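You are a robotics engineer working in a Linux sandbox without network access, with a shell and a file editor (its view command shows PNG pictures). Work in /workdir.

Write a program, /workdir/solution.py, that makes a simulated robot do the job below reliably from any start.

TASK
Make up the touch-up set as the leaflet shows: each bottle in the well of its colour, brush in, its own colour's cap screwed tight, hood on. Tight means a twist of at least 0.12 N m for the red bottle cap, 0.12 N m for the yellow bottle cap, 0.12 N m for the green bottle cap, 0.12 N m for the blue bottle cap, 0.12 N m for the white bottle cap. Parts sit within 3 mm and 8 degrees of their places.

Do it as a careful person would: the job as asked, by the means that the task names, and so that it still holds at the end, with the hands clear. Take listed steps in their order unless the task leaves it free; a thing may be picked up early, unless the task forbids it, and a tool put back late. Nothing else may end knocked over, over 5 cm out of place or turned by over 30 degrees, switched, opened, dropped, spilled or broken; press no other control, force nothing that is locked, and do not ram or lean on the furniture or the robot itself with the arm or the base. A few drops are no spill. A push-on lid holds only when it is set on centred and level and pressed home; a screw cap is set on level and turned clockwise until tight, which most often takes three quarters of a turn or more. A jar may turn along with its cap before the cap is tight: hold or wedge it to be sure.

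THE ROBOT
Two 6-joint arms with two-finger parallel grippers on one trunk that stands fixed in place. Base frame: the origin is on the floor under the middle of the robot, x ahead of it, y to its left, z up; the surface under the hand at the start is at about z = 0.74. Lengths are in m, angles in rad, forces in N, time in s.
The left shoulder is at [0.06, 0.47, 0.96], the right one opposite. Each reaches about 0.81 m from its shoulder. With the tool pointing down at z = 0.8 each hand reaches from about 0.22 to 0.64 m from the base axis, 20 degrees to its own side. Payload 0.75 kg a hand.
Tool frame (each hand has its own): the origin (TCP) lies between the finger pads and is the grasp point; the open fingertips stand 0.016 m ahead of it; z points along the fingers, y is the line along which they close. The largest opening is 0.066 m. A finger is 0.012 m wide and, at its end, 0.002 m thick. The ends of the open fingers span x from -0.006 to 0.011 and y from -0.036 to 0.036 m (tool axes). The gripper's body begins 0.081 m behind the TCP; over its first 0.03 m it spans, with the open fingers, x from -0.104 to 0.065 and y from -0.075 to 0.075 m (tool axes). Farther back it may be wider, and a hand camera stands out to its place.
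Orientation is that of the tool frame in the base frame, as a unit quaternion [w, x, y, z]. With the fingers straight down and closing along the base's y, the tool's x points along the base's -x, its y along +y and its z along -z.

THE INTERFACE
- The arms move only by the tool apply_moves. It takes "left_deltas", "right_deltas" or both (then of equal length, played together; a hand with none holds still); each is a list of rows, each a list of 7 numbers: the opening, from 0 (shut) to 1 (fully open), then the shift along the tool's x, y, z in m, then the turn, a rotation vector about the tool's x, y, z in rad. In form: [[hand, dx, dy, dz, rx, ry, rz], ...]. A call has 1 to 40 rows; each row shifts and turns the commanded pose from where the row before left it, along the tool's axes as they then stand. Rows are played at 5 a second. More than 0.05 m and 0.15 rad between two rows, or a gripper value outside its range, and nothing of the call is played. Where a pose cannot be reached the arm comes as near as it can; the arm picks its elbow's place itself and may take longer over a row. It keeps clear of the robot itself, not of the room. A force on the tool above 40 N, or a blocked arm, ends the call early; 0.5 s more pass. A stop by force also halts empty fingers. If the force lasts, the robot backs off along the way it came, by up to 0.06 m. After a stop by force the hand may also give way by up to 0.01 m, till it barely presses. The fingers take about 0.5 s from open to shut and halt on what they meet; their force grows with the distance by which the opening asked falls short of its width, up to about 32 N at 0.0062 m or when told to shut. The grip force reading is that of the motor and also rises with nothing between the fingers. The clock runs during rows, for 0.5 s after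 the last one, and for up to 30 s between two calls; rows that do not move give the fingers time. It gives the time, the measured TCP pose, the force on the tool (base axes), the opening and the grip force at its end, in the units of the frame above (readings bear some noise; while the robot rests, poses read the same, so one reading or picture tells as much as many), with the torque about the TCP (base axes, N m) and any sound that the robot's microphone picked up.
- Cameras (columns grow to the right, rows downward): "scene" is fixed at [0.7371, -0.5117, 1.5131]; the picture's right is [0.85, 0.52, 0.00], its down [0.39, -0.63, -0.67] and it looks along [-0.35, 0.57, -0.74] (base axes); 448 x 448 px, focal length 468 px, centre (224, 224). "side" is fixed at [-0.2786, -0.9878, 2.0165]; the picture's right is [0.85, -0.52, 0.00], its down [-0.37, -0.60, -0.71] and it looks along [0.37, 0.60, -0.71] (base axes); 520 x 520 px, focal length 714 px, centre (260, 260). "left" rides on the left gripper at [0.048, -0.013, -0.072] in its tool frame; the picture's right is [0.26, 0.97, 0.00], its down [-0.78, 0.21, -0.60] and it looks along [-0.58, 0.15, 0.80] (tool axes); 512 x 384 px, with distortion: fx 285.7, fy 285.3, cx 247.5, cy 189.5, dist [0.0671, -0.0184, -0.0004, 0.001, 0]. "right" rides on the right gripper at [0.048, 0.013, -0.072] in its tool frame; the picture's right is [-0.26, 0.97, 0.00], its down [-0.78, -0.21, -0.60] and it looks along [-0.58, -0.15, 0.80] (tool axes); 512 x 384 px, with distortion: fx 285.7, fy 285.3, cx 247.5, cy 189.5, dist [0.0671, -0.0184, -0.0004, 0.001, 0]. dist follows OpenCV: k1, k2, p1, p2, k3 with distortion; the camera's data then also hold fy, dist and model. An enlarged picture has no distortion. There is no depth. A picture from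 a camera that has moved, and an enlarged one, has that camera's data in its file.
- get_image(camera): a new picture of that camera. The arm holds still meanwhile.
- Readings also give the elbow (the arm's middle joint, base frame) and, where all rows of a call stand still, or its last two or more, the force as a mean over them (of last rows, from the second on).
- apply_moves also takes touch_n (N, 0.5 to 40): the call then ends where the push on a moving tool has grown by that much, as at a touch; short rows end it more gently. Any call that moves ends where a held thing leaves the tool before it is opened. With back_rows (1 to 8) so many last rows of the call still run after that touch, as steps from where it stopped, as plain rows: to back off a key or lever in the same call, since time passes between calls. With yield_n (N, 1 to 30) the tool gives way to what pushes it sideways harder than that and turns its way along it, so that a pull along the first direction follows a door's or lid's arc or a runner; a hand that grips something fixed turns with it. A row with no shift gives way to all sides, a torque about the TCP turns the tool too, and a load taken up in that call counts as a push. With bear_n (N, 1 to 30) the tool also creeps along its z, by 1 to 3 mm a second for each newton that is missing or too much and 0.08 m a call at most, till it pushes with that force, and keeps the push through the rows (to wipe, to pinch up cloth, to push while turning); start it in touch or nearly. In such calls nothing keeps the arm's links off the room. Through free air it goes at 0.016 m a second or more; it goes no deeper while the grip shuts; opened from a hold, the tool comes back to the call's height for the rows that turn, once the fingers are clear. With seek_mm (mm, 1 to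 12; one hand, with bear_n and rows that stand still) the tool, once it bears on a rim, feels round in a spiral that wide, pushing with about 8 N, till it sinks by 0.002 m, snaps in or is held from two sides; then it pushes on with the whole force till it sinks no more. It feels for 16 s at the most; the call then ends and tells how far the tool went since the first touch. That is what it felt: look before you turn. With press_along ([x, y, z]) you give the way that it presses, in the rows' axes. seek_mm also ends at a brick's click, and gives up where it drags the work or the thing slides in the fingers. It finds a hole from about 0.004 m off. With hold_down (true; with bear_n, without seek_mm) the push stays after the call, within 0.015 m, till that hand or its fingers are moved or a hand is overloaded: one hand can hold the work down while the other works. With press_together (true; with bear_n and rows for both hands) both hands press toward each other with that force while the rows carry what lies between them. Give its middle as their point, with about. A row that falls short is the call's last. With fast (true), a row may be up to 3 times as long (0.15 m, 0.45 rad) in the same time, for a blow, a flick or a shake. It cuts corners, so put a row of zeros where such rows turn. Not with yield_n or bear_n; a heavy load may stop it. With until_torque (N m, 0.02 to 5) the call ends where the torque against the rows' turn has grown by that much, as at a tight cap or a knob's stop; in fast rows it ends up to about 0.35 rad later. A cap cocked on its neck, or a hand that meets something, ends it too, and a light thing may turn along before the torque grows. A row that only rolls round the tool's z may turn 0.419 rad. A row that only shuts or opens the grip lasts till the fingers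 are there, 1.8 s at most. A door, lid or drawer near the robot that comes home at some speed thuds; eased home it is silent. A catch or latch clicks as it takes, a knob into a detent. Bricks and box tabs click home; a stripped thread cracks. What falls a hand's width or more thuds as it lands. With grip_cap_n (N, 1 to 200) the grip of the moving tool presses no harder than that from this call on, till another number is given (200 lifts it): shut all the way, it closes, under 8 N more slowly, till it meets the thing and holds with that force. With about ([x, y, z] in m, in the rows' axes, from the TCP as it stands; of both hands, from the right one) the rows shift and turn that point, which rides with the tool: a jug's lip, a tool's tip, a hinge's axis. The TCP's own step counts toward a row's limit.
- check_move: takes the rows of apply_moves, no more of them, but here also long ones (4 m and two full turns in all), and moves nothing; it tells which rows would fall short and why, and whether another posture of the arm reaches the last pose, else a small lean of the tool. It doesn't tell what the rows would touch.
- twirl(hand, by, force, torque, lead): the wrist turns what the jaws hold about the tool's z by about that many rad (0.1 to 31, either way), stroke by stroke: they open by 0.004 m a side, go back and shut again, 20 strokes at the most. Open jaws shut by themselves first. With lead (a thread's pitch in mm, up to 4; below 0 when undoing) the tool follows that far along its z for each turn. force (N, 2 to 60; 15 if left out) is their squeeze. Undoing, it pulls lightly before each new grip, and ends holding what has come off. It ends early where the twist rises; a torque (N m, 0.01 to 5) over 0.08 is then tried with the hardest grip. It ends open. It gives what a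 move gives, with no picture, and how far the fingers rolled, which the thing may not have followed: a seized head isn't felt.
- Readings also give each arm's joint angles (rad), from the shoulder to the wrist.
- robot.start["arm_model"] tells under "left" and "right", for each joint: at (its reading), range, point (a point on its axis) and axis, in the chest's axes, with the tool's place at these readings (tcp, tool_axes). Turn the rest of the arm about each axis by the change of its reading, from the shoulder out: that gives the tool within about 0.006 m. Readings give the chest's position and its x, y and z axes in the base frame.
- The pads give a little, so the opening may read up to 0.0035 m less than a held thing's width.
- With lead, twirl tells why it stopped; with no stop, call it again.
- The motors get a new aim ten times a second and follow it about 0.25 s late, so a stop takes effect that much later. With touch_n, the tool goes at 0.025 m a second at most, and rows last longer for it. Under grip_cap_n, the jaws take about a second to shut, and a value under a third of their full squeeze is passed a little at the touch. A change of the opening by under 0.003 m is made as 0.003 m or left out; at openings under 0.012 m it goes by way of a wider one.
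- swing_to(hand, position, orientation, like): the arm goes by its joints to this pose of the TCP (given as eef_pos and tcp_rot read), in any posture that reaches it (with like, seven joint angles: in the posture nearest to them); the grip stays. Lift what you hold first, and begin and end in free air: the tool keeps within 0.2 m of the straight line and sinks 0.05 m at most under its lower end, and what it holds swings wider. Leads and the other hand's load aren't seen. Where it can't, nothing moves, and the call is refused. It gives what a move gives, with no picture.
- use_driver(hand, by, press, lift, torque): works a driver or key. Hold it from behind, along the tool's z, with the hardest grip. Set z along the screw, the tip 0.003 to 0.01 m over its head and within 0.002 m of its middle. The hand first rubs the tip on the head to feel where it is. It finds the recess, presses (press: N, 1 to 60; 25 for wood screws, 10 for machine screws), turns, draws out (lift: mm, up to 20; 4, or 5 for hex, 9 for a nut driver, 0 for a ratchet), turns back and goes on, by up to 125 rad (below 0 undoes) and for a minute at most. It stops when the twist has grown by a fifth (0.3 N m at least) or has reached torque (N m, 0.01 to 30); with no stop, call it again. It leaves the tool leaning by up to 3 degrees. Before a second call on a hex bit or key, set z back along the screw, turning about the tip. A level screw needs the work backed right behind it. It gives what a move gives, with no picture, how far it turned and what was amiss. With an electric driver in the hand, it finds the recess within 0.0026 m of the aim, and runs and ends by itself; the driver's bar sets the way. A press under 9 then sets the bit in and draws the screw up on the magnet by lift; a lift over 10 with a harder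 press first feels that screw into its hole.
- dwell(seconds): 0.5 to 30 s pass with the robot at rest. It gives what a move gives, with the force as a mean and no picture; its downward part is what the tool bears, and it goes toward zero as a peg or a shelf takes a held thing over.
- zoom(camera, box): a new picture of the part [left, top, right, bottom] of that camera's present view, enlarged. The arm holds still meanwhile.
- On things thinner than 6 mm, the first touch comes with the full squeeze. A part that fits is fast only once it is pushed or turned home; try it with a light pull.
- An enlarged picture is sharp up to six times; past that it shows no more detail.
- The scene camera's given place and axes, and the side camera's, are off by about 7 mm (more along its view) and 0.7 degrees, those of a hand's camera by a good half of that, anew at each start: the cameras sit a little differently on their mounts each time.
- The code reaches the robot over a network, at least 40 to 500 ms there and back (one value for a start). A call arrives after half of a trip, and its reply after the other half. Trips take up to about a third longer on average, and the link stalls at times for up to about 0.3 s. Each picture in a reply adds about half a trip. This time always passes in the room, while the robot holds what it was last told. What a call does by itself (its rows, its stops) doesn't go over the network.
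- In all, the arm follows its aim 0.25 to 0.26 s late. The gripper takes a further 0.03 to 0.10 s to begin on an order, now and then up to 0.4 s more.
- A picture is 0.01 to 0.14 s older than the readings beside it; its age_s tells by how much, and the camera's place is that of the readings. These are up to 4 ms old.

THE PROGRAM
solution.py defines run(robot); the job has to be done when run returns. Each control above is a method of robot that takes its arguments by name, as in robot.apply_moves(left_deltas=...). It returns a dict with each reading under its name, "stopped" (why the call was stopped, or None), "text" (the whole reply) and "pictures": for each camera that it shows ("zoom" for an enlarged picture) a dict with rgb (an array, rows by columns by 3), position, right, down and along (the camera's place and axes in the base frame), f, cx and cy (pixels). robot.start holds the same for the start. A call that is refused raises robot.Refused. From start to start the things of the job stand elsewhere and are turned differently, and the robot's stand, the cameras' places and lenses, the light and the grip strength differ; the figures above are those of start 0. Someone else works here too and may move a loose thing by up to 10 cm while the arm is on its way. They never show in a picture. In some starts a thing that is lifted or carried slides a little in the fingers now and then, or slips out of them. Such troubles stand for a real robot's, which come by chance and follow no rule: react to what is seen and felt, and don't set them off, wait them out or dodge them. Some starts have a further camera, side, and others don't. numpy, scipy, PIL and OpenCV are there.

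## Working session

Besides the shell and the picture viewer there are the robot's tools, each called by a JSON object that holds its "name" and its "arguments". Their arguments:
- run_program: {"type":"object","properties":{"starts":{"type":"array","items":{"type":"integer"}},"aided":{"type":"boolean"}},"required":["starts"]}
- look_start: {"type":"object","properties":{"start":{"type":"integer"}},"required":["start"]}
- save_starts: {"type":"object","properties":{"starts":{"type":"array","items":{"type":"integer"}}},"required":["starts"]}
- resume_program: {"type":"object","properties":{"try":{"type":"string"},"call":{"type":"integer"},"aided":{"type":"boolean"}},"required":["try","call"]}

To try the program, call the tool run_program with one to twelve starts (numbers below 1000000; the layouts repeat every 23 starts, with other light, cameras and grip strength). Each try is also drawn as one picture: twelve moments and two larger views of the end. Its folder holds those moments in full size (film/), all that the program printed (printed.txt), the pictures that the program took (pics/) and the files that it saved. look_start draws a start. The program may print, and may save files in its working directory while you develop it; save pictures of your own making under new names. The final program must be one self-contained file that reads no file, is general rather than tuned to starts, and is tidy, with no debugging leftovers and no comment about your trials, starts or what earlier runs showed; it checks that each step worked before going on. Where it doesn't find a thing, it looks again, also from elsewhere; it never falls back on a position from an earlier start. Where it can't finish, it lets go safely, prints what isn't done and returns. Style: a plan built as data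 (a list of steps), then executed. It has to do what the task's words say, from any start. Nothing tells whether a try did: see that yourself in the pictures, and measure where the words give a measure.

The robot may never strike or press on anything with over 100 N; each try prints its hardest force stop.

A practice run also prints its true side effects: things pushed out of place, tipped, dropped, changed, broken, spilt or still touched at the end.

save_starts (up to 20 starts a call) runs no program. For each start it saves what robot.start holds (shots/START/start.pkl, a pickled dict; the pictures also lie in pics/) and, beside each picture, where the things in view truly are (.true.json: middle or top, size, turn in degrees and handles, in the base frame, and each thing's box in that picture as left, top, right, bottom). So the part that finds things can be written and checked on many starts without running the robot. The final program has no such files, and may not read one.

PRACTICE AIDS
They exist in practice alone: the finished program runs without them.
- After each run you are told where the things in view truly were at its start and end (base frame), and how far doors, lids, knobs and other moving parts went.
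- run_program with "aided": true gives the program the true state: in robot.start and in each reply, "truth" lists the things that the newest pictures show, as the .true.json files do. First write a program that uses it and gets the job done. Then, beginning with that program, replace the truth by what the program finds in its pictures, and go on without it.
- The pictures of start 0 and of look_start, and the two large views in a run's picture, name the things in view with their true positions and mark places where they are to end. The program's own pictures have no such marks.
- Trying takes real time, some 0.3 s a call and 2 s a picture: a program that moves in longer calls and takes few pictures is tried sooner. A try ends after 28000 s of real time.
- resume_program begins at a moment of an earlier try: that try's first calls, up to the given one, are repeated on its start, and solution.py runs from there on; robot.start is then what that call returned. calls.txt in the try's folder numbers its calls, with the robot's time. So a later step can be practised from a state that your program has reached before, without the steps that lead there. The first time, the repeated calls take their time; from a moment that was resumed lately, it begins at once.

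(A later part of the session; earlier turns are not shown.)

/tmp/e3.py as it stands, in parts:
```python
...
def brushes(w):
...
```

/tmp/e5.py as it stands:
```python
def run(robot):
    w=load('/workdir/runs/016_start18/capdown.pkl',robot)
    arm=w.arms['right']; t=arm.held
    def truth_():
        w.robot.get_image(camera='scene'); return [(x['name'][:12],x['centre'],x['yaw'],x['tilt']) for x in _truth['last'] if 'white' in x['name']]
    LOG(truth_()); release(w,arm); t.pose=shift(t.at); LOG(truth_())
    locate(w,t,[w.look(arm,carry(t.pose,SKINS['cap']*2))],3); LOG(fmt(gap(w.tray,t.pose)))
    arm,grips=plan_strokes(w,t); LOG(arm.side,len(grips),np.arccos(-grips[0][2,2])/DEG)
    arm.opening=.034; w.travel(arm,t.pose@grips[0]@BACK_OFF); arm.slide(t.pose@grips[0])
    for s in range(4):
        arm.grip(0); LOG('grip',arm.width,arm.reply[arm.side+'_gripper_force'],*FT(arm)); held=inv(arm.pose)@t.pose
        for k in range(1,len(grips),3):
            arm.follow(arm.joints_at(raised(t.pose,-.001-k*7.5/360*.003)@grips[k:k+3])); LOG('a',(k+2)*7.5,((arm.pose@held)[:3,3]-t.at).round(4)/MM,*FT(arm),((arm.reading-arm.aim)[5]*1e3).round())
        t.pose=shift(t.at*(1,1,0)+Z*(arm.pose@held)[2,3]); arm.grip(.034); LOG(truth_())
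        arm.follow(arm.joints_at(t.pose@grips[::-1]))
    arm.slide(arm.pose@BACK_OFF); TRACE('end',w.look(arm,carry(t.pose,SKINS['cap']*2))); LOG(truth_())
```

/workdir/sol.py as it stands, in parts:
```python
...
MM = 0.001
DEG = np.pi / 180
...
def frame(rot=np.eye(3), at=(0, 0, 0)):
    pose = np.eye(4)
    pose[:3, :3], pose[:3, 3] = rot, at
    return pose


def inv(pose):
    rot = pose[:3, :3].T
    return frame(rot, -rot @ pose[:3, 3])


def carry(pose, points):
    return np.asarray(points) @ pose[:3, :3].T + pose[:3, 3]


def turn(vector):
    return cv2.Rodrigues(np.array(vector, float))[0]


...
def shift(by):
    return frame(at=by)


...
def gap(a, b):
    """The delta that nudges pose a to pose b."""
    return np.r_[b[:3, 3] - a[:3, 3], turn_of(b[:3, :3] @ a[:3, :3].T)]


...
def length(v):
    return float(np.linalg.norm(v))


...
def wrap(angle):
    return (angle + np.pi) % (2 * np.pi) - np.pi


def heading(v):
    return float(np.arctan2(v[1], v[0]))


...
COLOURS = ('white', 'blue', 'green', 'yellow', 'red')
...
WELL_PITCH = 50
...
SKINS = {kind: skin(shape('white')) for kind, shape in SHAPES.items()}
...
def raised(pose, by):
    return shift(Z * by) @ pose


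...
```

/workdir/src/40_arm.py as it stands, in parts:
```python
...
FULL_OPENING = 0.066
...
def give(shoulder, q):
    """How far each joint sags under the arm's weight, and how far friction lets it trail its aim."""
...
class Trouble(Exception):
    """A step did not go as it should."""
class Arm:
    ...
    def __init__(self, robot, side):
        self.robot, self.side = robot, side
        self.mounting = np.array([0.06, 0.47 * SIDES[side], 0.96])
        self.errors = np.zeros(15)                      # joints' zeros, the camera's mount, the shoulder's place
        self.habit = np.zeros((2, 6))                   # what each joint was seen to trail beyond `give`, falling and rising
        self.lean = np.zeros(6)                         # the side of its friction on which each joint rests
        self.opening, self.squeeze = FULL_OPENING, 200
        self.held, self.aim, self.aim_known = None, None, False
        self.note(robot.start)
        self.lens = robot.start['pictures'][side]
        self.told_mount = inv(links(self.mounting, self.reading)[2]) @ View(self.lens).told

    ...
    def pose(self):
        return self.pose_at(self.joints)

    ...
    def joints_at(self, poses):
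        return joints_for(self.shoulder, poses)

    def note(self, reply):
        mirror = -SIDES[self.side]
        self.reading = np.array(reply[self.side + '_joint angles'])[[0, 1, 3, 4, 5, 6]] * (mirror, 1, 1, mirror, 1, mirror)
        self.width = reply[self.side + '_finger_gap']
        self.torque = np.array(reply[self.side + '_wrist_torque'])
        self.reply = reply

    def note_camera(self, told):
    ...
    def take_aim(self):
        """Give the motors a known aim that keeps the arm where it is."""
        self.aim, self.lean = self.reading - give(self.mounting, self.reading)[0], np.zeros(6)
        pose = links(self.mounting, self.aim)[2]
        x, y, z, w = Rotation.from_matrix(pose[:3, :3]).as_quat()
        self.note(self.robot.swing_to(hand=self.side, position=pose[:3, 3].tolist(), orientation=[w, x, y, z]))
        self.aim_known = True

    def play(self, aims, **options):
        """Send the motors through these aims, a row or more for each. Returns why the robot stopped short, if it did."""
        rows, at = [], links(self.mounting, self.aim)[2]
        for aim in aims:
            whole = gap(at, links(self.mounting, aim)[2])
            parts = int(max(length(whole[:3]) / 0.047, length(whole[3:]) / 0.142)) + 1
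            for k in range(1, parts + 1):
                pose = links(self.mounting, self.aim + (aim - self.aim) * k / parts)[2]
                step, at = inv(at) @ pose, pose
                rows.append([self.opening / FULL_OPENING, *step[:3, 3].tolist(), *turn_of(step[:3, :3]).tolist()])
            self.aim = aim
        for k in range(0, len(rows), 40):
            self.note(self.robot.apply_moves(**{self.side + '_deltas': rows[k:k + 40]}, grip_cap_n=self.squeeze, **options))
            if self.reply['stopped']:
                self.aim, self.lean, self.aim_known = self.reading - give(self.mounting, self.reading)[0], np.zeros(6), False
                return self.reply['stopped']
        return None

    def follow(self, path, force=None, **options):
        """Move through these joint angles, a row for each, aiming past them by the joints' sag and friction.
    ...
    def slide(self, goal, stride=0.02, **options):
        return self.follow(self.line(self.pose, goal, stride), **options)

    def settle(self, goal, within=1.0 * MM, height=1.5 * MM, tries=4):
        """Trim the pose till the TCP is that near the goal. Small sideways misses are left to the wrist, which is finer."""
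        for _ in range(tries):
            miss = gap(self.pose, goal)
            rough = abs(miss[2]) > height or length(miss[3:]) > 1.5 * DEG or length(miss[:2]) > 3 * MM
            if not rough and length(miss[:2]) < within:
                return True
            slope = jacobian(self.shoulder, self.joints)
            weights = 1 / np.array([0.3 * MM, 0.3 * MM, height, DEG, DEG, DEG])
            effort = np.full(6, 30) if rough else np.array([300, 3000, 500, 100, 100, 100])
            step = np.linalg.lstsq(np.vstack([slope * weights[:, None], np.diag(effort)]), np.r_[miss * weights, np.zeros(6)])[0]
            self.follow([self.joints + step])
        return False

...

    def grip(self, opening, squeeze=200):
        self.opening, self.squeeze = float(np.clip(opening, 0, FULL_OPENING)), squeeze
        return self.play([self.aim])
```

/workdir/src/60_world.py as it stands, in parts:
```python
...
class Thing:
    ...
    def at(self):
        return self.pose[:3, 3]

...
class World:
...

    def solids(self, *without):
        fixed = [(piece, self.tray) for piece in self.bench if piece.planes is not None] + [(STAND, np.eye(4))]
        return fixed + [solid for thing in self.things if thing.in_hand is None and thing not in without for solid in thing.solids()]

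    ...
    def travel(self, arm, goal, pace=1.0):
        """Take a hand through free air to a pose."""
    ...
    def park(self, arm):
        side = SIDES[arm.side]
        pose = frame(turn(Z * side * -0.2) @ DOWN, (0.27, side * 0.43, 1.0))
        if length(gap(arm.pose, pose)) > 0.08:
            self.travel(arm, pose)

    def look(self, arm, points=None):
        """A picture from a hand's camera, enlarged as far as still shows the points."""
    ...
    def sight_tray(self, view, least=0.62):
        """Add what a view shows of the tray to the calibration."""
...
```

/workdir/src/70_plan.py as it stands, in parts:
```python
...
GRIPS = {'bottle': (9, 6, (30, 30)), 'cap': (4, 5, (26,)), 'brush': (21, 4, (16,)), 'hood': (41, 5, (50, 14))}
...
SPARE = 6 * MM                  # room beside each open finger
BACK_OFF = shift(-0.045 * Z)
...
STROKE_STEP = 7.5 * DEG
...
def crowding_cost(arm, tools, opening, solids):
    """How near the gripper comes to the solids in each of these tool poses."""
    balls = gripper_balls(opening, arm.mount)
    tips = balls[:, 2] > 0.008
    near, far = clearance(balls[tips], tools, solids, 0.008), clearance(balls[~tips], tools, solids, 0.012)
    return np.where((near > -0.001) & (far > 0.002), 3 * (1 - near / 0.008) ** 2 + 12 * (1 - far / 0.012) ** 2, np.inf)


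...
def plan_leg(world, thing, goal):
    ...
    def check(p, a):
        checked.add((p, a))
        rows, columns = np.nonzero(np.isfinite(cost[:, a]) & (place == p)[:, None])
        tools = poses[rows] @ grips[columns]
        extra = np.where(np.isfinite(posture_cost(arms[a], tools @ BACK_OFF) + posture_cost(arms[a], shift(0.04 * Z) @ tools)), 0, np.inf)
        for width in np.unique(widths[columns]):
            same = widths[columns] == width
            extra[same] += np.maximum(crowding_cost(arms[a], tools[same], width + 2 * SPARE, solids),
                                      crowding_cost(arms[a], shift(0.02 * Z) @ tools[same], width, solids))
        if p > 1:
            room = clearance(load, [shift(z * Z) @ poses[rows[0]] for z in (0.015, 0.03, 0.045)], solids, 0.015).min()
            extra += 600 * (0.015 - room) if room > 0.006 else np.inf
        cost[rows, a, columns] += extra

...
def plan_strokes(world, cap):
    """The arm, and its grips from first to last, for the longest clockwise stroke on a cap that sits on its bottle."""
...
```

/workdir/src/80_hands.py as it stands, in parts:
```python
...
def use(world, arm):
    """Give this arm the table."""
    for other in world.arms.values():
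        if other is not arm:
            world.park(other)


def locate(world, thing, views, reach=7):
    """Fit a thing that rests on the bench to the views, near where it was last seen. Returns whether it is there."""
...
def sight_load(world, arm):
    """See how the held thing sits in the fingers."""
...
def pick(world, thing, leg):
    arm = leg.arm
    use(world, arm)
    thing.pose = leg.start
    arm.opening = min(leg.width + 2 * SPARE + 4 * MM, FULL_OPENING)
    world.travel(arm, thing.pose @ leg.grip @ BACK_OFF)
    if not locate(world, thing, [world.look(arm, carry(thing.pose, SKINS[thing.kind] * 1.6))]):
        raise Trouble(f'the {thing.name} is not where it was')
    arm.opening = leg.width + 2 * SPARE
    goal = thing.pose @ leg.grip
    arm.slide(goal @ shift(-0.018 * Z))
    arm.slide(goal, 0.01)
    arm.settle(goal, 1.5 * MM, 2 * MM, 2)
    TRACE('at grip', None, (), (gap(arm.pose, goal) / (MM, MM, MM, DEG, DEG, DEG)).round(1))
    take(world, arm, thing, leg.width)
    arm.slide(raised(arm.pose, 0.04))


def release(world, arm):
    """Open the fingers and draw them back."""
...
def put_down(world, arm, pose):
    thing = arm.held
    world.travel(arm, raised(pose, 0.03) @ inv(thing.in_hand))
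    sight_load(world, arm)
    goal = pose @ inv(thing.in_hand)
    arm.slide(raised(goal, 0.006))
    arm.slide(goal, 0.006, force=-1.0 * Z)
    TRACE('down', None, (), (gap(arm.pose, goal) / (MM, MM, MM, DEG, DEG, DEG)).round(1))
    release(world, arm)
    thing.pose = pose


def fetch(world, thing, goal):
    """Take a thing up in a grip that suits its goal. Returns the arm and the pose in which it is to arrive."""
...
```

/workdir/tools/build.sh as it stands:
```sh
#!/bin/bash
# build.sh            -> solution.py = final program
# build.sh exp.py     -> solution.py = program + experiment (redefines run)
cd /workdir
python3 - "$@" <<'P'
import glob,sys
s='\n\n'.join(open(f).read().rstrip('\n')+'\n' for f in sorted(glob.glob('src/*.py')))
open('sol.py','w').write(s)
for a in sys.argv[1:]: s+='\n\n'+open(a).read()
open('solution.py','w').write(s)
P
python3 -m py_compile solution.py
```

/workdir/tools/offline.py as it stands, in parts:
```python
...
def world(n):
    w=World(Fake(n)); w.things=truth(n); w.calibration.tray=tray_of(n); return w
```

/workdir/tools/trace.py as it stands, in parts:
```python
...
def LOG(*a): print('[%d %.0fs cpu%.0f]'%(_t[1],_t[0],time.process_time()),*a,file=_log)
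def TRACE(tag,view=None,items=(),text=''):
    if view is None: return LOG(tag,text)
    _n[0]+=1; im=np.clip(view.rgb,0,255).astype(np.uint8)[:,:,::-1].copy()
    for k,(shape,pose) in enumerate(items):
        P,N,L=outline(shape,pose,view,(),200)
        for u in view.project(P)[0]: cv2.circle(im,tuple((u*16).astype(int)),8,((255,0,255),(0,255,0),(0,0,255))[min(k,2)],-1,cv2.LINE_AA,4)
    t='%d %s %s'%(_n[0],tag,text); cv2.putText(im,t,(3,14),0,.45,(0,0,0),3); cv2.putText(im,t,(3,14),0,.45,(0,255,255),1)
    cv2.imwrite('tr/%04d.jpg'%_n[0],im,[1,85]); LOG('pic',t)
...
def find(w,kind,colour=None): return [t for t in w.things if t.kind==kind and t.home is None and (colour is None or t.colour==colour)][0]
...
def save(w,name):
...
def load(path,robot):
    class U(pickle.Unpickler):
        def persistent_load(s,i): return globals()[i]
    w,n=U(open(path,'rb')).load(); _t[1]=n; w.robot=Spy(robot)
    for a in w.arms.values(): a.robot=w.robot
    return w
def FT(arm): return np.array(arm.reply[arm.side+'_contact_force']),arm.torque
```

```bash
cd /workdir; cut -c1-250 runs/017_start18/log.txt
```

```text
[273 425s cpu0] [('white touch-', [0.484, -0.069, 0.792], -90.0, 0), ('white bottle', [0.484, -0.069, 0.829], -150.0, 0)]
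[276 429s cpu0] [('white touch-', [0.485, -0.069, 0.792], -90.0, 0), ('white bottle', [0.485, -0.069, 0.829], -150.0, 0)]
[277 429s cpu1] pic 1 locate white cap 0.83 94 [ 0.2  0.2 -0.1  0.   0.  -0.2]
[277 429s cpu1] [  0.5 -98.2  46.1   0.    0.   -0.1]
[277 429s cpu1] right 21 14.999999999999995
[280 435s cpu1] grip 0.0243 30.5 [ 8.4  4.4 10.8] [-0.25  0.18  0.  ]
[281 437s cpu1] a 22.5 [-0.3 -1.2 -0.5] [ 9.3  8.1 -1. ] [-0.12  0.22  0.08] -15.0
[282 438s cpu1] a 45.0 [ 0.5 -0.7  0.2] [ 9.7  7.2 -1.5] [-0.14  0.18  0.05] -3.0
[283 439s cpu1] a 67.5 [ 0.7 -1.5 -0.9] [ 8.9  8.  -1.6] [-0.1   0.13  0.08] -10.0
[284 440s cpu1] a 90.0 [ 1.  -1.6 -0.5] [-6.6 -7.4 -0.1] [ 0.16 -0.1   0.04] -8.0
[285 442s cpu1] a 112.5 [ 1.  -1.6 -1.2] [-7.6 -9.5  0.1] [ 0.06 -0.03  0.08] -15.0
[286 443s cpu1] a 135.0 [ 0.9 -1.1 -1.3] [-7.6 -9.5  0. ] [ 0.04 -0.08  0.07] -14.0
[287 444s cpu1] a 157.5 [ 0.9 -1.5 -1. ] [ -8.7 -11.9   0.8] [ 0.03 -0.04  0.07] -9.0
[289 446s cpu1] [('white touch-', [0.485, -0.069, 0.792], -91.0, 0), ('white bottle', [0.485, -0.069, 0.828], 61.0, 0)]
[291 452s cpu1] grip 0.0247 31.2 [-6.5 -4.1  1.5] [ 0.02 -0.07 -0.03]
[292 454s cpu1] a 22.5 [ 0.2 -0.3 -0.1] [ 9.7  6.4 -0.7] [-0.06  0.14  0.08] -5.0
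[293 455s cpu1] a 45.0 [ 0.2 -0.6 -0.4] [11.6  6.6 -1.2] [-0.05  0.07  0.08] -12.0
[294 456s cpu1] a 67.5 [ 0.2 -0.6 -0.8] [ 8.2  6.  -0.6] [-0.19  0.08  0.07] -11.0
[295 458s cpu1] a 90.0 [ 0.4 -0.4 -0.8] [-5.6 -8.   2.2] [-0.02 -0.19  0.03] -10.0
[296 459s cpu1] a 112.5 [ 1.  -0.5 -1.8] [-6.1 -9.5  3.4] [ 0.04 -0.13  0.05] -15.0
[297 460s cpu1] a 135.0 [ 1.4 -0.4 -1. ] [ -7.3 -11.5   3.5] [-0.06 -0.1   0.09] -14.0
[298 461s cpu1] a 157.5 [ 2.  -0.9 -2. ] [ -8.2 -12.8   3.5] [-0.07 -0.05  0.1 ] -17.0
[300 463s cpu1] [('white touch-', [0.485, -0.068, 0.792], -90.0, 0), ('white bottle', [0.485, -0.068, 0.827], -88.0, 0)]
[302 469s cpu1] grip 0.0243 31.3 [-2.8 -2.   3.4] [-0.04 -0.01  0.02]
[303 471s cpu1] a 22.5 [0.3 0.  0.3] [10.7  7.4 -1.1] [-0.14  0.07  0.08] -9.0
[304 472s cpu1] a 45.0 [-1.3  0.1 -0.2] [10.4  7.3 -1.6] [-0.12  0.08  0.03] -12.0
[305 473s cpu1] a 67.5 [-1.4  0.2 -0.2] [10.4  7.5 -1.9] [-0.13  0.04  0.04] -14.0
[306 474s cpu1] a 90.0 [-0.9  0.1 -1. ] [-6.4 -9.4  2.3] [-0.03 -0.11  0.05] -13.0
[307 476s cpu1] a 112.5 [-0.3 -0.6 -1.4] [-5.5 -9.9  1.5] [-0.05 -0.14  0.05] -16.0
[308 477s cpu1] a 135.0 [-0.4  0.3 -1.1] [ -7.2 -11.5   1.7] [ 0.04 -0.02  0.08] -15.0
[309 478s cpu1] a 157.5 [ 0.1 -0.  -0.3] [ -7.4 -13.    1.2] [-0.08 -0.12  0.11] -13.0
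[311 479s cpu1] [('white touch-', [0.484, -0.068, 0.792], -90.0, 0), ('white bottle', [0.484, -0.068, 0.826], 122.0, 0)]
[313 486s cpu1] grip 0.0247 31.1 [-5.3 -3.2  1.1] [ 0.03 -0.08 -0.03]
[314 487s cpu1] a 22.5 [-0.1 -1.3  0.2] [12.7  6.3 -1.9] [-0.12  0.07  0.07] -14.0
[315 488s cpu1] a 45.0 [-0.5 -0.7 -0.2] [10.4  6.7 -2. ] [-0.16  0.07  0.07] -11.0
[316 490s cpu1] a 67.5 [-0.6 -0.6  0.4] [10.1  6.  -2.3] [-0.16 -0.01 -0.01] -17.0
[317 491s cpu1] a 90.0 [-1.7 -1.1 -1.7] [ -5.4 -10.2   0.8] [ 0.01 -0.18  0.06] -13.0
[318 492s cpu1] a 112.5 [-1.5 -0.7 -1.7] [ -5.7 -10.7   1.8] [-0.01 -0.15  0.11] -11.0
[319 493s cpu1] a 135.0 [-1.5 -0.7 -1.7] [ -6.6 -12.2  -0.1] [-0.07 -0.1   0.07] -11.0
[320 494s cpu1] a 157.5 [-1.5 -0.8 -1.7] [ -9.1 -14.3   2.4] [-0.12 -0.03  0.09] -14.0
[322 496s cpu1] [('white touch-', [0.484, -0.068, 0.792], -90.0, 0), ('white bottle', [0.484, -0.068, 0.825], -28.0, 0)]
[325 503s cpu1] pic 2 end 
[326 503s cpu1] [('white touch-', [0.484, -0.068, 0.792], -90.0, 0), ('white bottle', [0.484, -0.068, 0.825], -27.0, 0)]
```

```bash
cd /workdir; python3 - <<'E'
s=open('/tmp/e5.py').read()
s=s.replace("range(4)","range(7)").replace("for k in range(1,len(grips),3):","for k in range(1,len(grips),30 if s<4 else 2):").replace("grips[k:k+3]","grips[k:k+(30 if s<4 else 2)]").replace("(k+2)*7.5","(k+1)*7.5").replace("raised(t.pose,-.001-k*7.5/360*.003)","raised(t.pose,-.0005)")
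open('/tmp/e5.py','w').write(s)
E
tools/build.sh tools/trace.py /tmp/e5.py
```

```text
(no output)
```

{"name": "resume_program", "arguments": {"try": "016_start18", "call": 272, "aided": true}}

```text
start 18: the program ran to its end; ended at 545 s after 72 calls; force stops 0; side effects: none; picture: runs/018_start18/film.png
truly, at the start (base frame, m): red touch-up bottle middle [0.355, 0.191, 0.78], turned -169.0 degrees; brush insert middle [0.369, 0.261, 0.76], turned -35.0 degrees; yellow touch-up bottle middle [0.307, 0.26, 0.78], turned 165.0 degrees; brush insert middle [0.304, 0.095, 0.76], turned 57.0 degrees; green touch-up bottle middle [0.347, 0.001, 0.78], turned 99.0 degrees; brush insert middle [0.502, -0.177, 0.76], turned -109.0 degrees; blue touch-up bottle middle [0.527, 0.371, 0.78], turned 172.0 degrees; brush insert middle [0.579, 0.218, 0.76], turned 99.0 degrees; white touch-up bottle middle [0.512, 0.299, 0.78], turned 70.0 degrees; brush insert middle [0.56, -0.217, 0.76], turned -131.0 degrees; clear hood middle [0.57, 0.03, 0.801], turned -90.0 degrees; red bottle cap middle [0.378, -0.137, 0.765], turned -7.0 degrees; yellow bottle cap middle [0.421, -0.254, 0.765], turned -90.0 degrees; green bottle cap middle [0.409, -0.325, 0.765], turned 75.0 degrees; blue bottle cap middle [0.555, -0.311, 0.765], turned 114.0 degrees; white bottle cap middle [0.469, -0.32, 0.765], turned -178.0 degrees
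truly, at the end (base frame, m): red touch-up bottle middle [0.485, 0.129, 0.792], turned -90.0 degrees; brush insert middle [0.487, 0.129, 0.806], turned 22.0 degrees; yellow touch-up bottle middle [0.485, 0.079, 0.792], turned -90.0 degrees; brush insert middle [0.483, 0.029, 0.806], turned 89.0 degrees; green touch-up bottle middle [0.484, 0.029, 0.792], turned -90.0 degrees; brush insert middle [0.484, -0.021, 0.806], turned 171.0 degrees; blue touch-up bottle middle [0.485, -0.021, 0.792], turned -90.0 degrees; brush insert middle [0.486, 0.078, 0.806], turned 61.0 degrees; white touch-up bottle middle [0.485, -0.071, 0.792], turned -90.0 degrees; clear hood middle [0.57, 0.03, 0.801], turned -90.0 degrees; red bottle cap middle [0.378, -0.137, 0.765], turned -7.0 degrees; yellow bottle cap middle [0.421, -0.254, 0.765], turned -90.0 degrees; green bottle cap middle [0.409, -0.325, 0.765], turned 75.0 degrees; blue bottle cap middle [0.555, -0.311, 0.765], turned 114.0 degrees; white bottle cap middle [0.485, -0.071, 0.824], turned 139.0 degrees; touch-up case middle [0.485, 0.029, 0.767], turned -90.0 degrees
```

```bash
cd /workdir; cut -c1-250 runs/018_start18/log.txt | sed 's/(.white touch-., //; s/(.white bottle., //' | tail -n +5
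```

```text
[277 429s cpu1] right 21 14.999999999999995
[280 435s cpu1] grip 0.0243 30.9 [-5.7 -5.6  4. ] [ 0.09 -0.09 -0.06]
[281 440s cpu1] a 15.0 [ 0.9 -1.7 -1.4] [-10.2 -11.6   2. ] [-0.06  0.01  0.11] -14.0
[283 442s cpu1] [[0.486, -0.069, 0.792], -91.0, 0), [0.486, -0.069, 0.828], 61.0, 0)]
[285 448s cpu1] grip 0.0243 31.0 [-10.9  -9.    0.2] [ 0.09 -0.15 -0.06]
[286 453s cpu1] a 15.0 [ 0.2 -1.4 -1.3] [ -8.9 -11.4   0.7] [0.02 0.   0.04] -14.0
[288 455s cpu1] [[0.485, -0.069, 0.792], -92.0, 0), [0.485, -0.069, 0.827], -89.0, 0)]
[290 461s cpu1] grip 0.0243 31.6 [-10.9  -8.4   0. ] [ 0.03 -0.11 -0.08]
[291 466s cpu1] a 15.0 [ 1.2 -1.7 -1.5] [ -9.8 -11.6   1.7] [-0.1   0.03  0.05] -18.0
[293 468s cpu1] [[0.485, -0.068, 0.792], -90.0, 0), [0.485, -0.068, 0.826], 122.0, 0)]
[295 474s cpu1] grip 0.0247 30.8 [-11.2  -7.6   0.9] [ 0.04 -0.14 -0.05]
[296 479s cpu1] a 15.0 [ 1.9  0.4 -1.7] [-3.8 -7.6  0.2] [-0.17  0.07  0.05] -14.0
[298 481s cpu1] [[0.485, -0.068, 0.792], -90.0, 0), [0.485, -0.068, 0.825], -28.0, 0)]
[300 487s cpu1] grip 0.0247 30.7 [-4.5 -3.3  3.3] [-0.03 -0.13 -0.02]
[301 488s cpu1] a 15.0 [-0.1 -0.4 -1.4] [10.1  6.2 -0.9] [-0.08  0.08  0.08] -6.0
[302 489s cpu1] a 30.0 [ 0.2  0.1 -1. ] [11.   7.  -0.8] [-0.12  0.16  0.07] -10.0
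[303 490s cpu1] a 45.0 [-0.4 -0.1 -1.4] [ 9.5  6.3 -1. ] [-0.16  0.15  0.06] -7.0
[304 491s cpu1] a 60.0 [ 0.6  0.1 -1.3] [10.6  6.  -1.4] [-0.2   0.14  0.04] -18.0
[305 492s cpu1] a 75.0 [ 0.5  0.2 -1.3] [ 4.5  1.3 -3.8] [ 0.07 -0.17  0.02] -14.0
[306 494s cpu1] a 90.0 [-0.1  1.  -1.6] [ -8.2 -10.1   2. ] [ 0.01 -0.04  0.06] -12.0
[307 495s cpu1] a 105.0 [ 0.1  1.5 -1.8] [ -6.2 -10.4   1.3] [ 0.01 -0.05  0.06] -16.0
[308 496s cpu1] a 120.0 [ 1.3  0.8 -1.7] [ -7.2 -11.3   1.3] [-0.02 -0.08  0.04] -18.0
[309 497s cpu1] a 135.0 [ 2.1  0.2 -1.8] [ -8.7 -13.1   2. ] [-0.11 -0.03  0.12] -17.0
[310 498s cpu1] a 150.0 [ 2.1 -0.5 -2.1] [ -7.8 -14.    0.7] [-0.1  -0.1   0.07] -15.0
[312 499s cpu1] [[0.485, -0.068, 0.792], -90.0, 0), [0.485, -0.068, 0.824], -177.0, 0)]
[314 505s cpu1] grip 0.0243 31.0 [-8.5 -6.2 -0.3] [ 0.08 -0.14 -0.04]
[315 506s cpu1] a 15.0 [-0.9  1.2 -0.6] [11.5  7.2 -0.4] [-0.13  0.07  0.02] -7.0
[316 507s cpu1] a 30.0 [-1.6  1.3 -0.1] [11.5  6.5 -1.4] [-0.14  0.1   0.06] -8.0
[317 508s cpu1] a 45.0 [-2.   1.6 -0.9] [ 8.8  6.  -1.8] [-0.08  0.16  0.11] -14.0
[318 509s cpu1] a 60.0 [-1.9  1.5 -0.8] [11.4  7.7 -1.8] [-0.07  0.13  0.42] -39.0
[319 510s cpu1] a 75.0 [-1.1  1.8 -0.3] [ 7.   3.4 -3.8] [ 0.12 -0.14  0.23] -31.0
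[320 511s cpu1] a 90.0 [ 0.9  1.6 -1.3] [ -4.8 -10.   -0.1] [ 0.15 -0.15  0.35] -33.0
[321 512s cpu1] a 105.0 [1.1 2.4 0.6] [-5.3 -8.5 -0.1] [ 0.12 -0.17  0.15] -23.0
[322 513s cpu1] a 120.0 [2.1 1.1 1. ] [-4.7 -8.8  1.1] [ 0.07 -0.14 -0.01] -9.0
[323 514s cpu1] a 135.0 [ 5.8 -1.3  3.2] [ -3.7 -13.1   3.2] [ 0.12  0.   -0.03] -10.0
[324 516s cpu1] STOPPED apply_moves stopped in row 1 (right hand): the held thing left the tool; the commanded pose is now the measured one
[324 516s cpu1] a 150.0 [ 8.  -1.   6.2] [-2.1 -5.  -0.3] [-0.04  0.01 -0.04] 0.0
[326 516s cpu1] [[0.485, -0.07, 0.792], -90.0, 0), [0.485, -0.07, 0.824], 140.0, 0)]
[328 523s cpu1] grip 0.0239 31.1 [-2.9 -2.3  2.6] [-0.01 -0.08 -0.02]
[329 524s cpu1] a 15.0 [-0.6  0.5  0.9] [14.1  8.5 -2.8] [-0.01  0.04  0.29] -26.0
[330 525s cpu1] a 30.0 [-0.6  0.9  1.5] [14.2  8.9 -3.3] [-0.07  0.01  0.35] -32.0
[331 526s cpu1] a 45.0 [-1.1  2.2  1.9] [12.6  8.1 -2.7] [-0.05 -0.07  0.11] -29.0
[332 527s cpu1] a 60.0 [-0.2  0.9  4.6] [13.1  9.6 -3.3] [-0.07 -0.01  0.06] -23.0
[333 529s cpu1] STOPPED apply_moves stopped in row 2 (right hand): the held thing left the tool; the commanded pose is now the measured one
[333 529s cpu1] a 75.0 [-1.8  3.1 10.2] [-4.3 -3.4 -0.8] [ 0.11 -0.12  0.03] 0.0
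[334 531s cpu1] STOPPED apply_moves stopped in row 1 (right hand): the held thing left the tool; the commanded pose is now the measured one
[334 531s cpu1] a 90.0 [-0.5  2.7 10.4] [1.1 1.4 0.4] [-0.07  0.   -0.05] 0.0
[335 532s cpu1] a 105.0 [ 1.  -0.6 10.1] [-2.  -5.6  4.9] [ 0.16 -0.07  0.07] -10.0
[336 533s cpu1] a 120.0 [ 2.6 -2.   9.8] [-1.7 -6.1  6. ] [ 0.17 -0.03  0.04] -19.0
[337 534s cpu1] a 135.0 [ 1.6 -3.5  9.2] [-1.8 -8.5  5.6] [0.12 0.02 0.09] -15.0
[338 535s cpu1] a 150.0 [ 2.4 -3.9  7.4] [ -2.9 -11.    7.8] [0.18 0.06 0.09] -13.0
[340 538s cpu1] [[0.473, -0.073, 0.801], -88.0, 21), [0.462, -0.076, 0.83], 138.0, 21)]
[343 544s cpu1] pic 2 end 
[344 544s cpu1] [[0.485, -0.071, 0.792], -90.0, 0), [0.485, -0.071, 0.824], 139.0, 0)]
```

```bash
cd /workdir
python3 - <<'E'
s=open('src/40_arm.py').read()
s=s.replace("self.aim, self.lean, self.aim_known = self.reading - give(self.mounting, self.reading)[0], np.zeros(6), False","self.aim, self.lean, self.aim_known = self.reading, np.zeros(6), False")
s=s.replace("        self.torque = np.array(reply[self.side + '_wrist_torque'])\n","        self.torque = np.array(reply[self.side + '_wrist_torque'])\n        self.force = np.array(reply[self.side + '_contact_force'])\n")
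a=s.index("    def settle("); b=s.index("    def grip(")
s=s[:a]+s[b:]
s=s.replace("        self.lean = np.zeros(6)                         #","        self.lean = np.zeros(6)                         #")
open('src/40_arm.py','w').write(s)
s=open('src/80_hands.py').read()
s=s.replace('''    arm.slide(goal @ shift(-0.018 * Z))
    arm.slide(goal, 0.01)
    arm.settle(goal, 1.5 * MM, 2 * MM, 2)
''','''    arm.slide(goal @ shift(-0.018 * Z))
    arm.slide(shift(0.4 * (carry(goal, -0.018 * Z) - arm.pose[:3, 3])) @ goal, 0.01)
''')
s=s.replace("arm.slide(goal, 0.006, force=-1.0 * Z)","arm.slide(goal, 0.006, force=-0.5 * Z)")
open('src/80_hands.py','w').write(s)
s=open('src/70_plan.py').read()
s=s.replace('''            extra[same] += np.maximum(crowding_cost(arms[a], tools[same], width + 2 * SPARE, solids),
                                      crowding_cost(arms[a], shift(0.02 * Z) @ tools[same], width, solids))
''','''            extra[same] += np.maximum(crowding_cost(arms[a], tools[same], min(width + 2 * SPARE, FULL_OPENING), solids),
                                      crowding_cost(arms[a], shift(0.02 * Z) @ tools[same], width, solids))
''')
open('src/70_plan.py','w').write(s)
E
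cat > src/90_job.py <<'E'
# ---------------------------------------------------------------- the steps of the job

SEATS = {'bottle': 10, 'brush': 23.7, 'cap': 42, 'hood': 29.5}      # heights of the middles over the tray's top, mm
THREAD_DEPTH, THREAD_PITCH = 5 * MM, 2.4 * MM
FEELERS = np.array([(0, 0), (0, 0), (1.5, 0), (-1.5, 0), (0, 1.5), (0, -1.5), (2, 2), (-2, -2), (2, -2), (-2, 2)]) * MM


def seat_of(world, kind, colour):
    """Where a thing belongs. A bottle's label, on its -y side, faces the robot."""
    y = 0 if kind == 'hood' else (COLOURS.index(colour) - 2) * WELL_PITCH
    seat = world.tray @ frame(turn(Z * -np.pi / 2 * (kind == 'bottle')), np.array([0, y, SEATS[kind]]) * MM)
    if kind in ('brush', 'cap'):
        seat[:2, 3] = world.at_well('bottle', colour).at[:2]
    return seat


def lower(world, arm, goal, mouths):
    """Lower the held thing straight down to its goal. `mouths` are the heights at which it might land on a rim;
    where it does, it is lifted and tried again a little to one side."""
    thing = arm.held

    def miss():
        return (arm.pose @ thing.in_hand)[:3, 3] - goal[:3, 3]

    def go(height, aside, **options):
        arm.slide(shift((*aside, height)) @ goal @ inv(thing.in_hand), 0.008, **options)
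        TRACE('lower', None, (), f'h {height / MM:.0f} aside {(aside / MM).round(1)} miss {((miss() - Z * height) / MM).round(1)} F {arm.force}')

    trim = np.zeros(2)
    for mouth in mouths:
        for feeler in FEELERS:
            if miss()[2] < mouth + 0.002 and mouth == mouths[0]:
                go(mouth + 0.016, trim + feeler)
                sight_load(world, arm)
            if miss()[2] > mouth + 0.01:
                go(mouth + 0.005, trim + feeler)
                trim -= 0.4 * (miss()[:2] - feeler)
            depth = max(mouth - 0.008, -0.002)
            go(depth, trim + feeler, force=-0.5 * Z)
            if miss()[2] < max(mouth - 0.003, 0.002) or arm.force[2] < 6:
                break
            go(mouth + 0.012, trim + feeler)
            sight_load(world, arm)
        else:
            raise Trouble(f'the {thing.name} would not go in')
    if miss()[2] > 0.001:
        go(-0.001, trim + feeler, force=-0.5 * Z)


def bring(world, thing, colour, above, mouths):
    """Fetch a thing, lower it to `above` its seat and let go."""
    arm, end = fetch(world, thing, raised(seat_of(world, thing.kind, colour), above))
    world.travel(arm, raised(end, mouths[0] + 0.025) @ inv(thing.in_hand))
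    sight_load(world, arm)
    world.sight_tray(world.look(arm))
    end[:3, 3] = seat_of(world, thing.kind, colour)[:3, 3] + Z * above
    lower(world, arm, end, mouths)
    release(world, arm)
    return arm, end


def confirm(world, arm, thing, colour, seat):
    """Look whether a thing has come to rest in its seat."""
    thing.pose = seat
    found = locate(world, thing, [world.look(arm, carry(seat, SKINS[thing.kind] * 1.4))], 3)
    if not found or length(gap(seat, thing.pose)[:3]) > 3.5 * MM:
        raise Trouble(f'the {thing.name} is not in its place')
    thing.home = colour


def seat_bottle(world, bottle, colour):
    arm, seat = bring(world, bottle, colour, 0, [0.0185])
    confirm(world, arm, bottle, colour, seat)


def seat_brush(world, brush, colour):
    arm, end = bring(world, brush, colour, 0.002, [0.040])
    confirm(world, arm, brush, colour, raised(end, -0.002))


def seat_cap(world, cap, colour):
    arm, end = bring(world, cap, colour, THREAD_DEPTH, [0.017, 0.005])
    confirm(world, arm, cap, colour, end)


def tighten(world, cap, colour):
    """Turn a cap on, stroke by stroke, till two strokes in a row are stopped by its twist."""
    width = GRIPS['cap'][2][0] * MM
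    arm, grips = plan_strokes(world, cap)
    use(world, arm)
    arm.opening = width + 0.008
    world.travel(arm, cap.pose @ grips[0] @ BACK_OFF)
    locate(world, cap, [world.look(arm, carry(cap.pose, SKINS['cap'] * 1.4))], 3)
    TRACE('strokes', None, (), f'{arm.side} {len(grips)} tilt {np.arccos(-grips[0][2, 2]) / DEG:.0f}')
    arm.slide(cap.pose @ grips[0])
    lead = np.array([shift(-Z * THREAD_PITCH * k * STROKE_STEP / (2 * np.pi)) for k in range(len(grips))])
    lowest, turned, stalled = seat_of(world, 'cap', colour)[2, 3], 0.0, False
    while turned < 8 * np.pi:
        arm.grip(0)
        if abs(arm.width - width + 0.0015) > 0.002:
            break
        before = heading(arm.pose[:3, 1])
        stopped = arm.follow(arm.joints_at(lead @ cap.pose @ grips)[1:], force=-0.5 * Z, until_torque=0.2 if stalled else 0.14)
        stroke = wrap(before - heading(arm.pose[:3, 1]) - 2.5) + 2.5
        TRACE('stroke', None, (), f'{stroke / DEG:.0f} total {(turned + stroke) / DEG:.0f} w {arm.width / MM:.1f} T {arm.torque} F {arm.force} off {((arm.pose @ inv(grips[min(int(round(stroke / STROKE_STEP)), len(grips) - 1)]))[:3, 3] - cap.at).round(4) / MM}')
        arm.grip(width + 0.008)
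        turned += stroke
        twisted = stopped is not None and 'torque' in stopped
        if twisted and stalled and stroke < 30 * DEG:
            arm.slide(arm.pose @ BACK_OFF)
            return
        stalled = twisted
        cap.pose = raised(cap.pose, max(-THREAD_PITCH * stroke / (2 * np.pi), lowest - cap.at[2]))
        if not arm.aim_known:
            arm.take_aim()
        arm.follow(arm.joints_at(cap.pose @ grips[:max(int(stroke / STROKE_STEP), 1)][::-1]))
    arm.grip(width + 2 * SPARE)
    arm.slide(arm.pose @ BACK_OFF)
    raise Trouble(f'the {cap.name} would not tighten')


def seat_hood(world, hood, _):
    arm, seat = bring(world, hood, None, 0, [0.076, 0.02])
    confirm(world, arm, hood, 'all', seat)
E
python3 - <<'E'
s=open('/workdir/src/60_world.py').read()
s=s.replace('''    def solids(self, *without):''','''    def at_well(self, kind, colour):
        return next((thing for thing in self.things if thing.kind == kind and thing.home == colour), None)

    def solids(self, *without):''')
open('/workdir/src/60_world.py','w').write(s)
s=open('/workdir/tools/trace.py').read()
s=s.replace("    for a in w.arms.values(): a.robot=w.robot\n","    for a in w.arms.values(): a.robot=w.robot; a.force=np.zeros(3)\n")
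open('/workdir/tools/trace.py','w').write(s)
E
cat > /tmp/e6.py <<'E'
def run(robot):
    w=load('/workdir/runs/014_start18/brushes.pkl',robot)
    def truth_(c):
        w.robot.get_image(camera='scene'); LOG([(x['name'][:16],x['centre'],x['yaw'],x['tilt']) for x in _truth['last'] if c in x['name']])
    for c in ('green','blue','yellow','white','red'):
        t=find(w,'cap',c)
        try: seat_cap(w,t,c); truth_(c); tighten(w,t,c); truth_(c)
        except Trouble as e: LOG('TROUBLE',e); return
    save(w,'caps')
    try: seat_hood(w,find(w,'hood'),None)
    except Trouble as e: LOG('TROUBLE',e); return
    for arm in w.arms.values(): w.park(arm)
E
tools/build.sh tools/trace.py /tmp/e6.py
```

```text
(no output)
```

{"name": "resume_program", "arguments": {"try": "014_start18", "call": 251, "aided": true}}

```text
start 18: the program ran to its end; ended at 991 s after 289 calls; force stops 0; side effects: none; picture: runs/019_start18/film.png
truly, at the start (base frame, m): red touch-up bottle middle [0.355, 0.191, 0.78], turned -169.0 degrees; brush insert middle [0.369, 0.261, 0.76], turned -35.0 degrees; yellow touch-up bottle middle [0.307, 0.26, 0.78], turned 165.0 degrees; brush insert middle [0.304, 0.095, 0.76], turned 57.0 degrees; green touch-up bottle middle [0.347, 0.001, 0.78], turned 99.0 degrees; brush insert middle [0.502, -0.177, 0.76], turned -109.0 degrees; blue touch-up bottle middle [0.527, 0.371, 0.78], turned 172.0 degrees; brush insert middle [0.579, 0.218, 0.76], turned 99.0 degrees; white touch-up bottle middle [0.512, 0.299, 0.78], turned 70.0 degrees; brush insert middle [0.56, -0.217, 0.76], turned -131.0 degrees; clear hood middle [0.57, 0.03, 0.801], turned -90.0 degrees; red bottle cap middle [0.378, -0.137, 0.765], turned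 -7.0 degrees; yellow bottle cap middle [0.421, -0.254, 0.765], turned -90.0 degrees; green bottle cap middle [0.409, -0.325, 0.765], turned 75.0 degrees; blue bottle cap middle [0.555, -0.311, 0.765], turned 114.0 degrees; white bottle cap middle [0.469, -0.32, 0.765], turned -178.0 degrees
truly, at the end (base frame, m): red touch-up bottle middle [0.485, 0.131, 0.792], turned -89.0 degrees; brush insert middle [0.486, 0.132, 0.806], turned 30.0 degrees; yellow touch-up bottle middle [0.485, 0.081, 0.792], turned -90.0 degrees; brush insert middle [0.486, 0.031, 0.806], turned 98.0 degrees; green touch-up bottle middle [0.485, 0.031, 0.792], turned -90.0 degrees; brush insert middle [0.484, -0.019, 0.806], turned 175.0 degrees; blue touch-up bottle middle [0.484, -0.019, 0.792], turned -91.0 degrees; brush insert middle [0.485, 0.08, 0.806], turned 55.0 degrees; white touch-up bottle middle [0.484, -0.069, 0.792], turned -89.0 degrees; brush insert middle [0.483, -0.069, 0.806], turned 174.0 degrees; clear hood middle [0.484, 0.031, 0.813], turned -90.0 degrees; red bottle cap middle [0.485, 0.131, 0.824], turned -6.0 degrees; yellow bottle cap middle [0.485, 0.081, 0.824], turned 169.0 degrees; green bottle cap middle [0.485, 0.031, 0.824], turned 81.0 degrees; blue bottle cap middle [0.484, -0.019, 0.824], turned 83.0 degrees; white bottle cap middle [0.484, -0.069, 0.824], turned 145.0 degrees
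```

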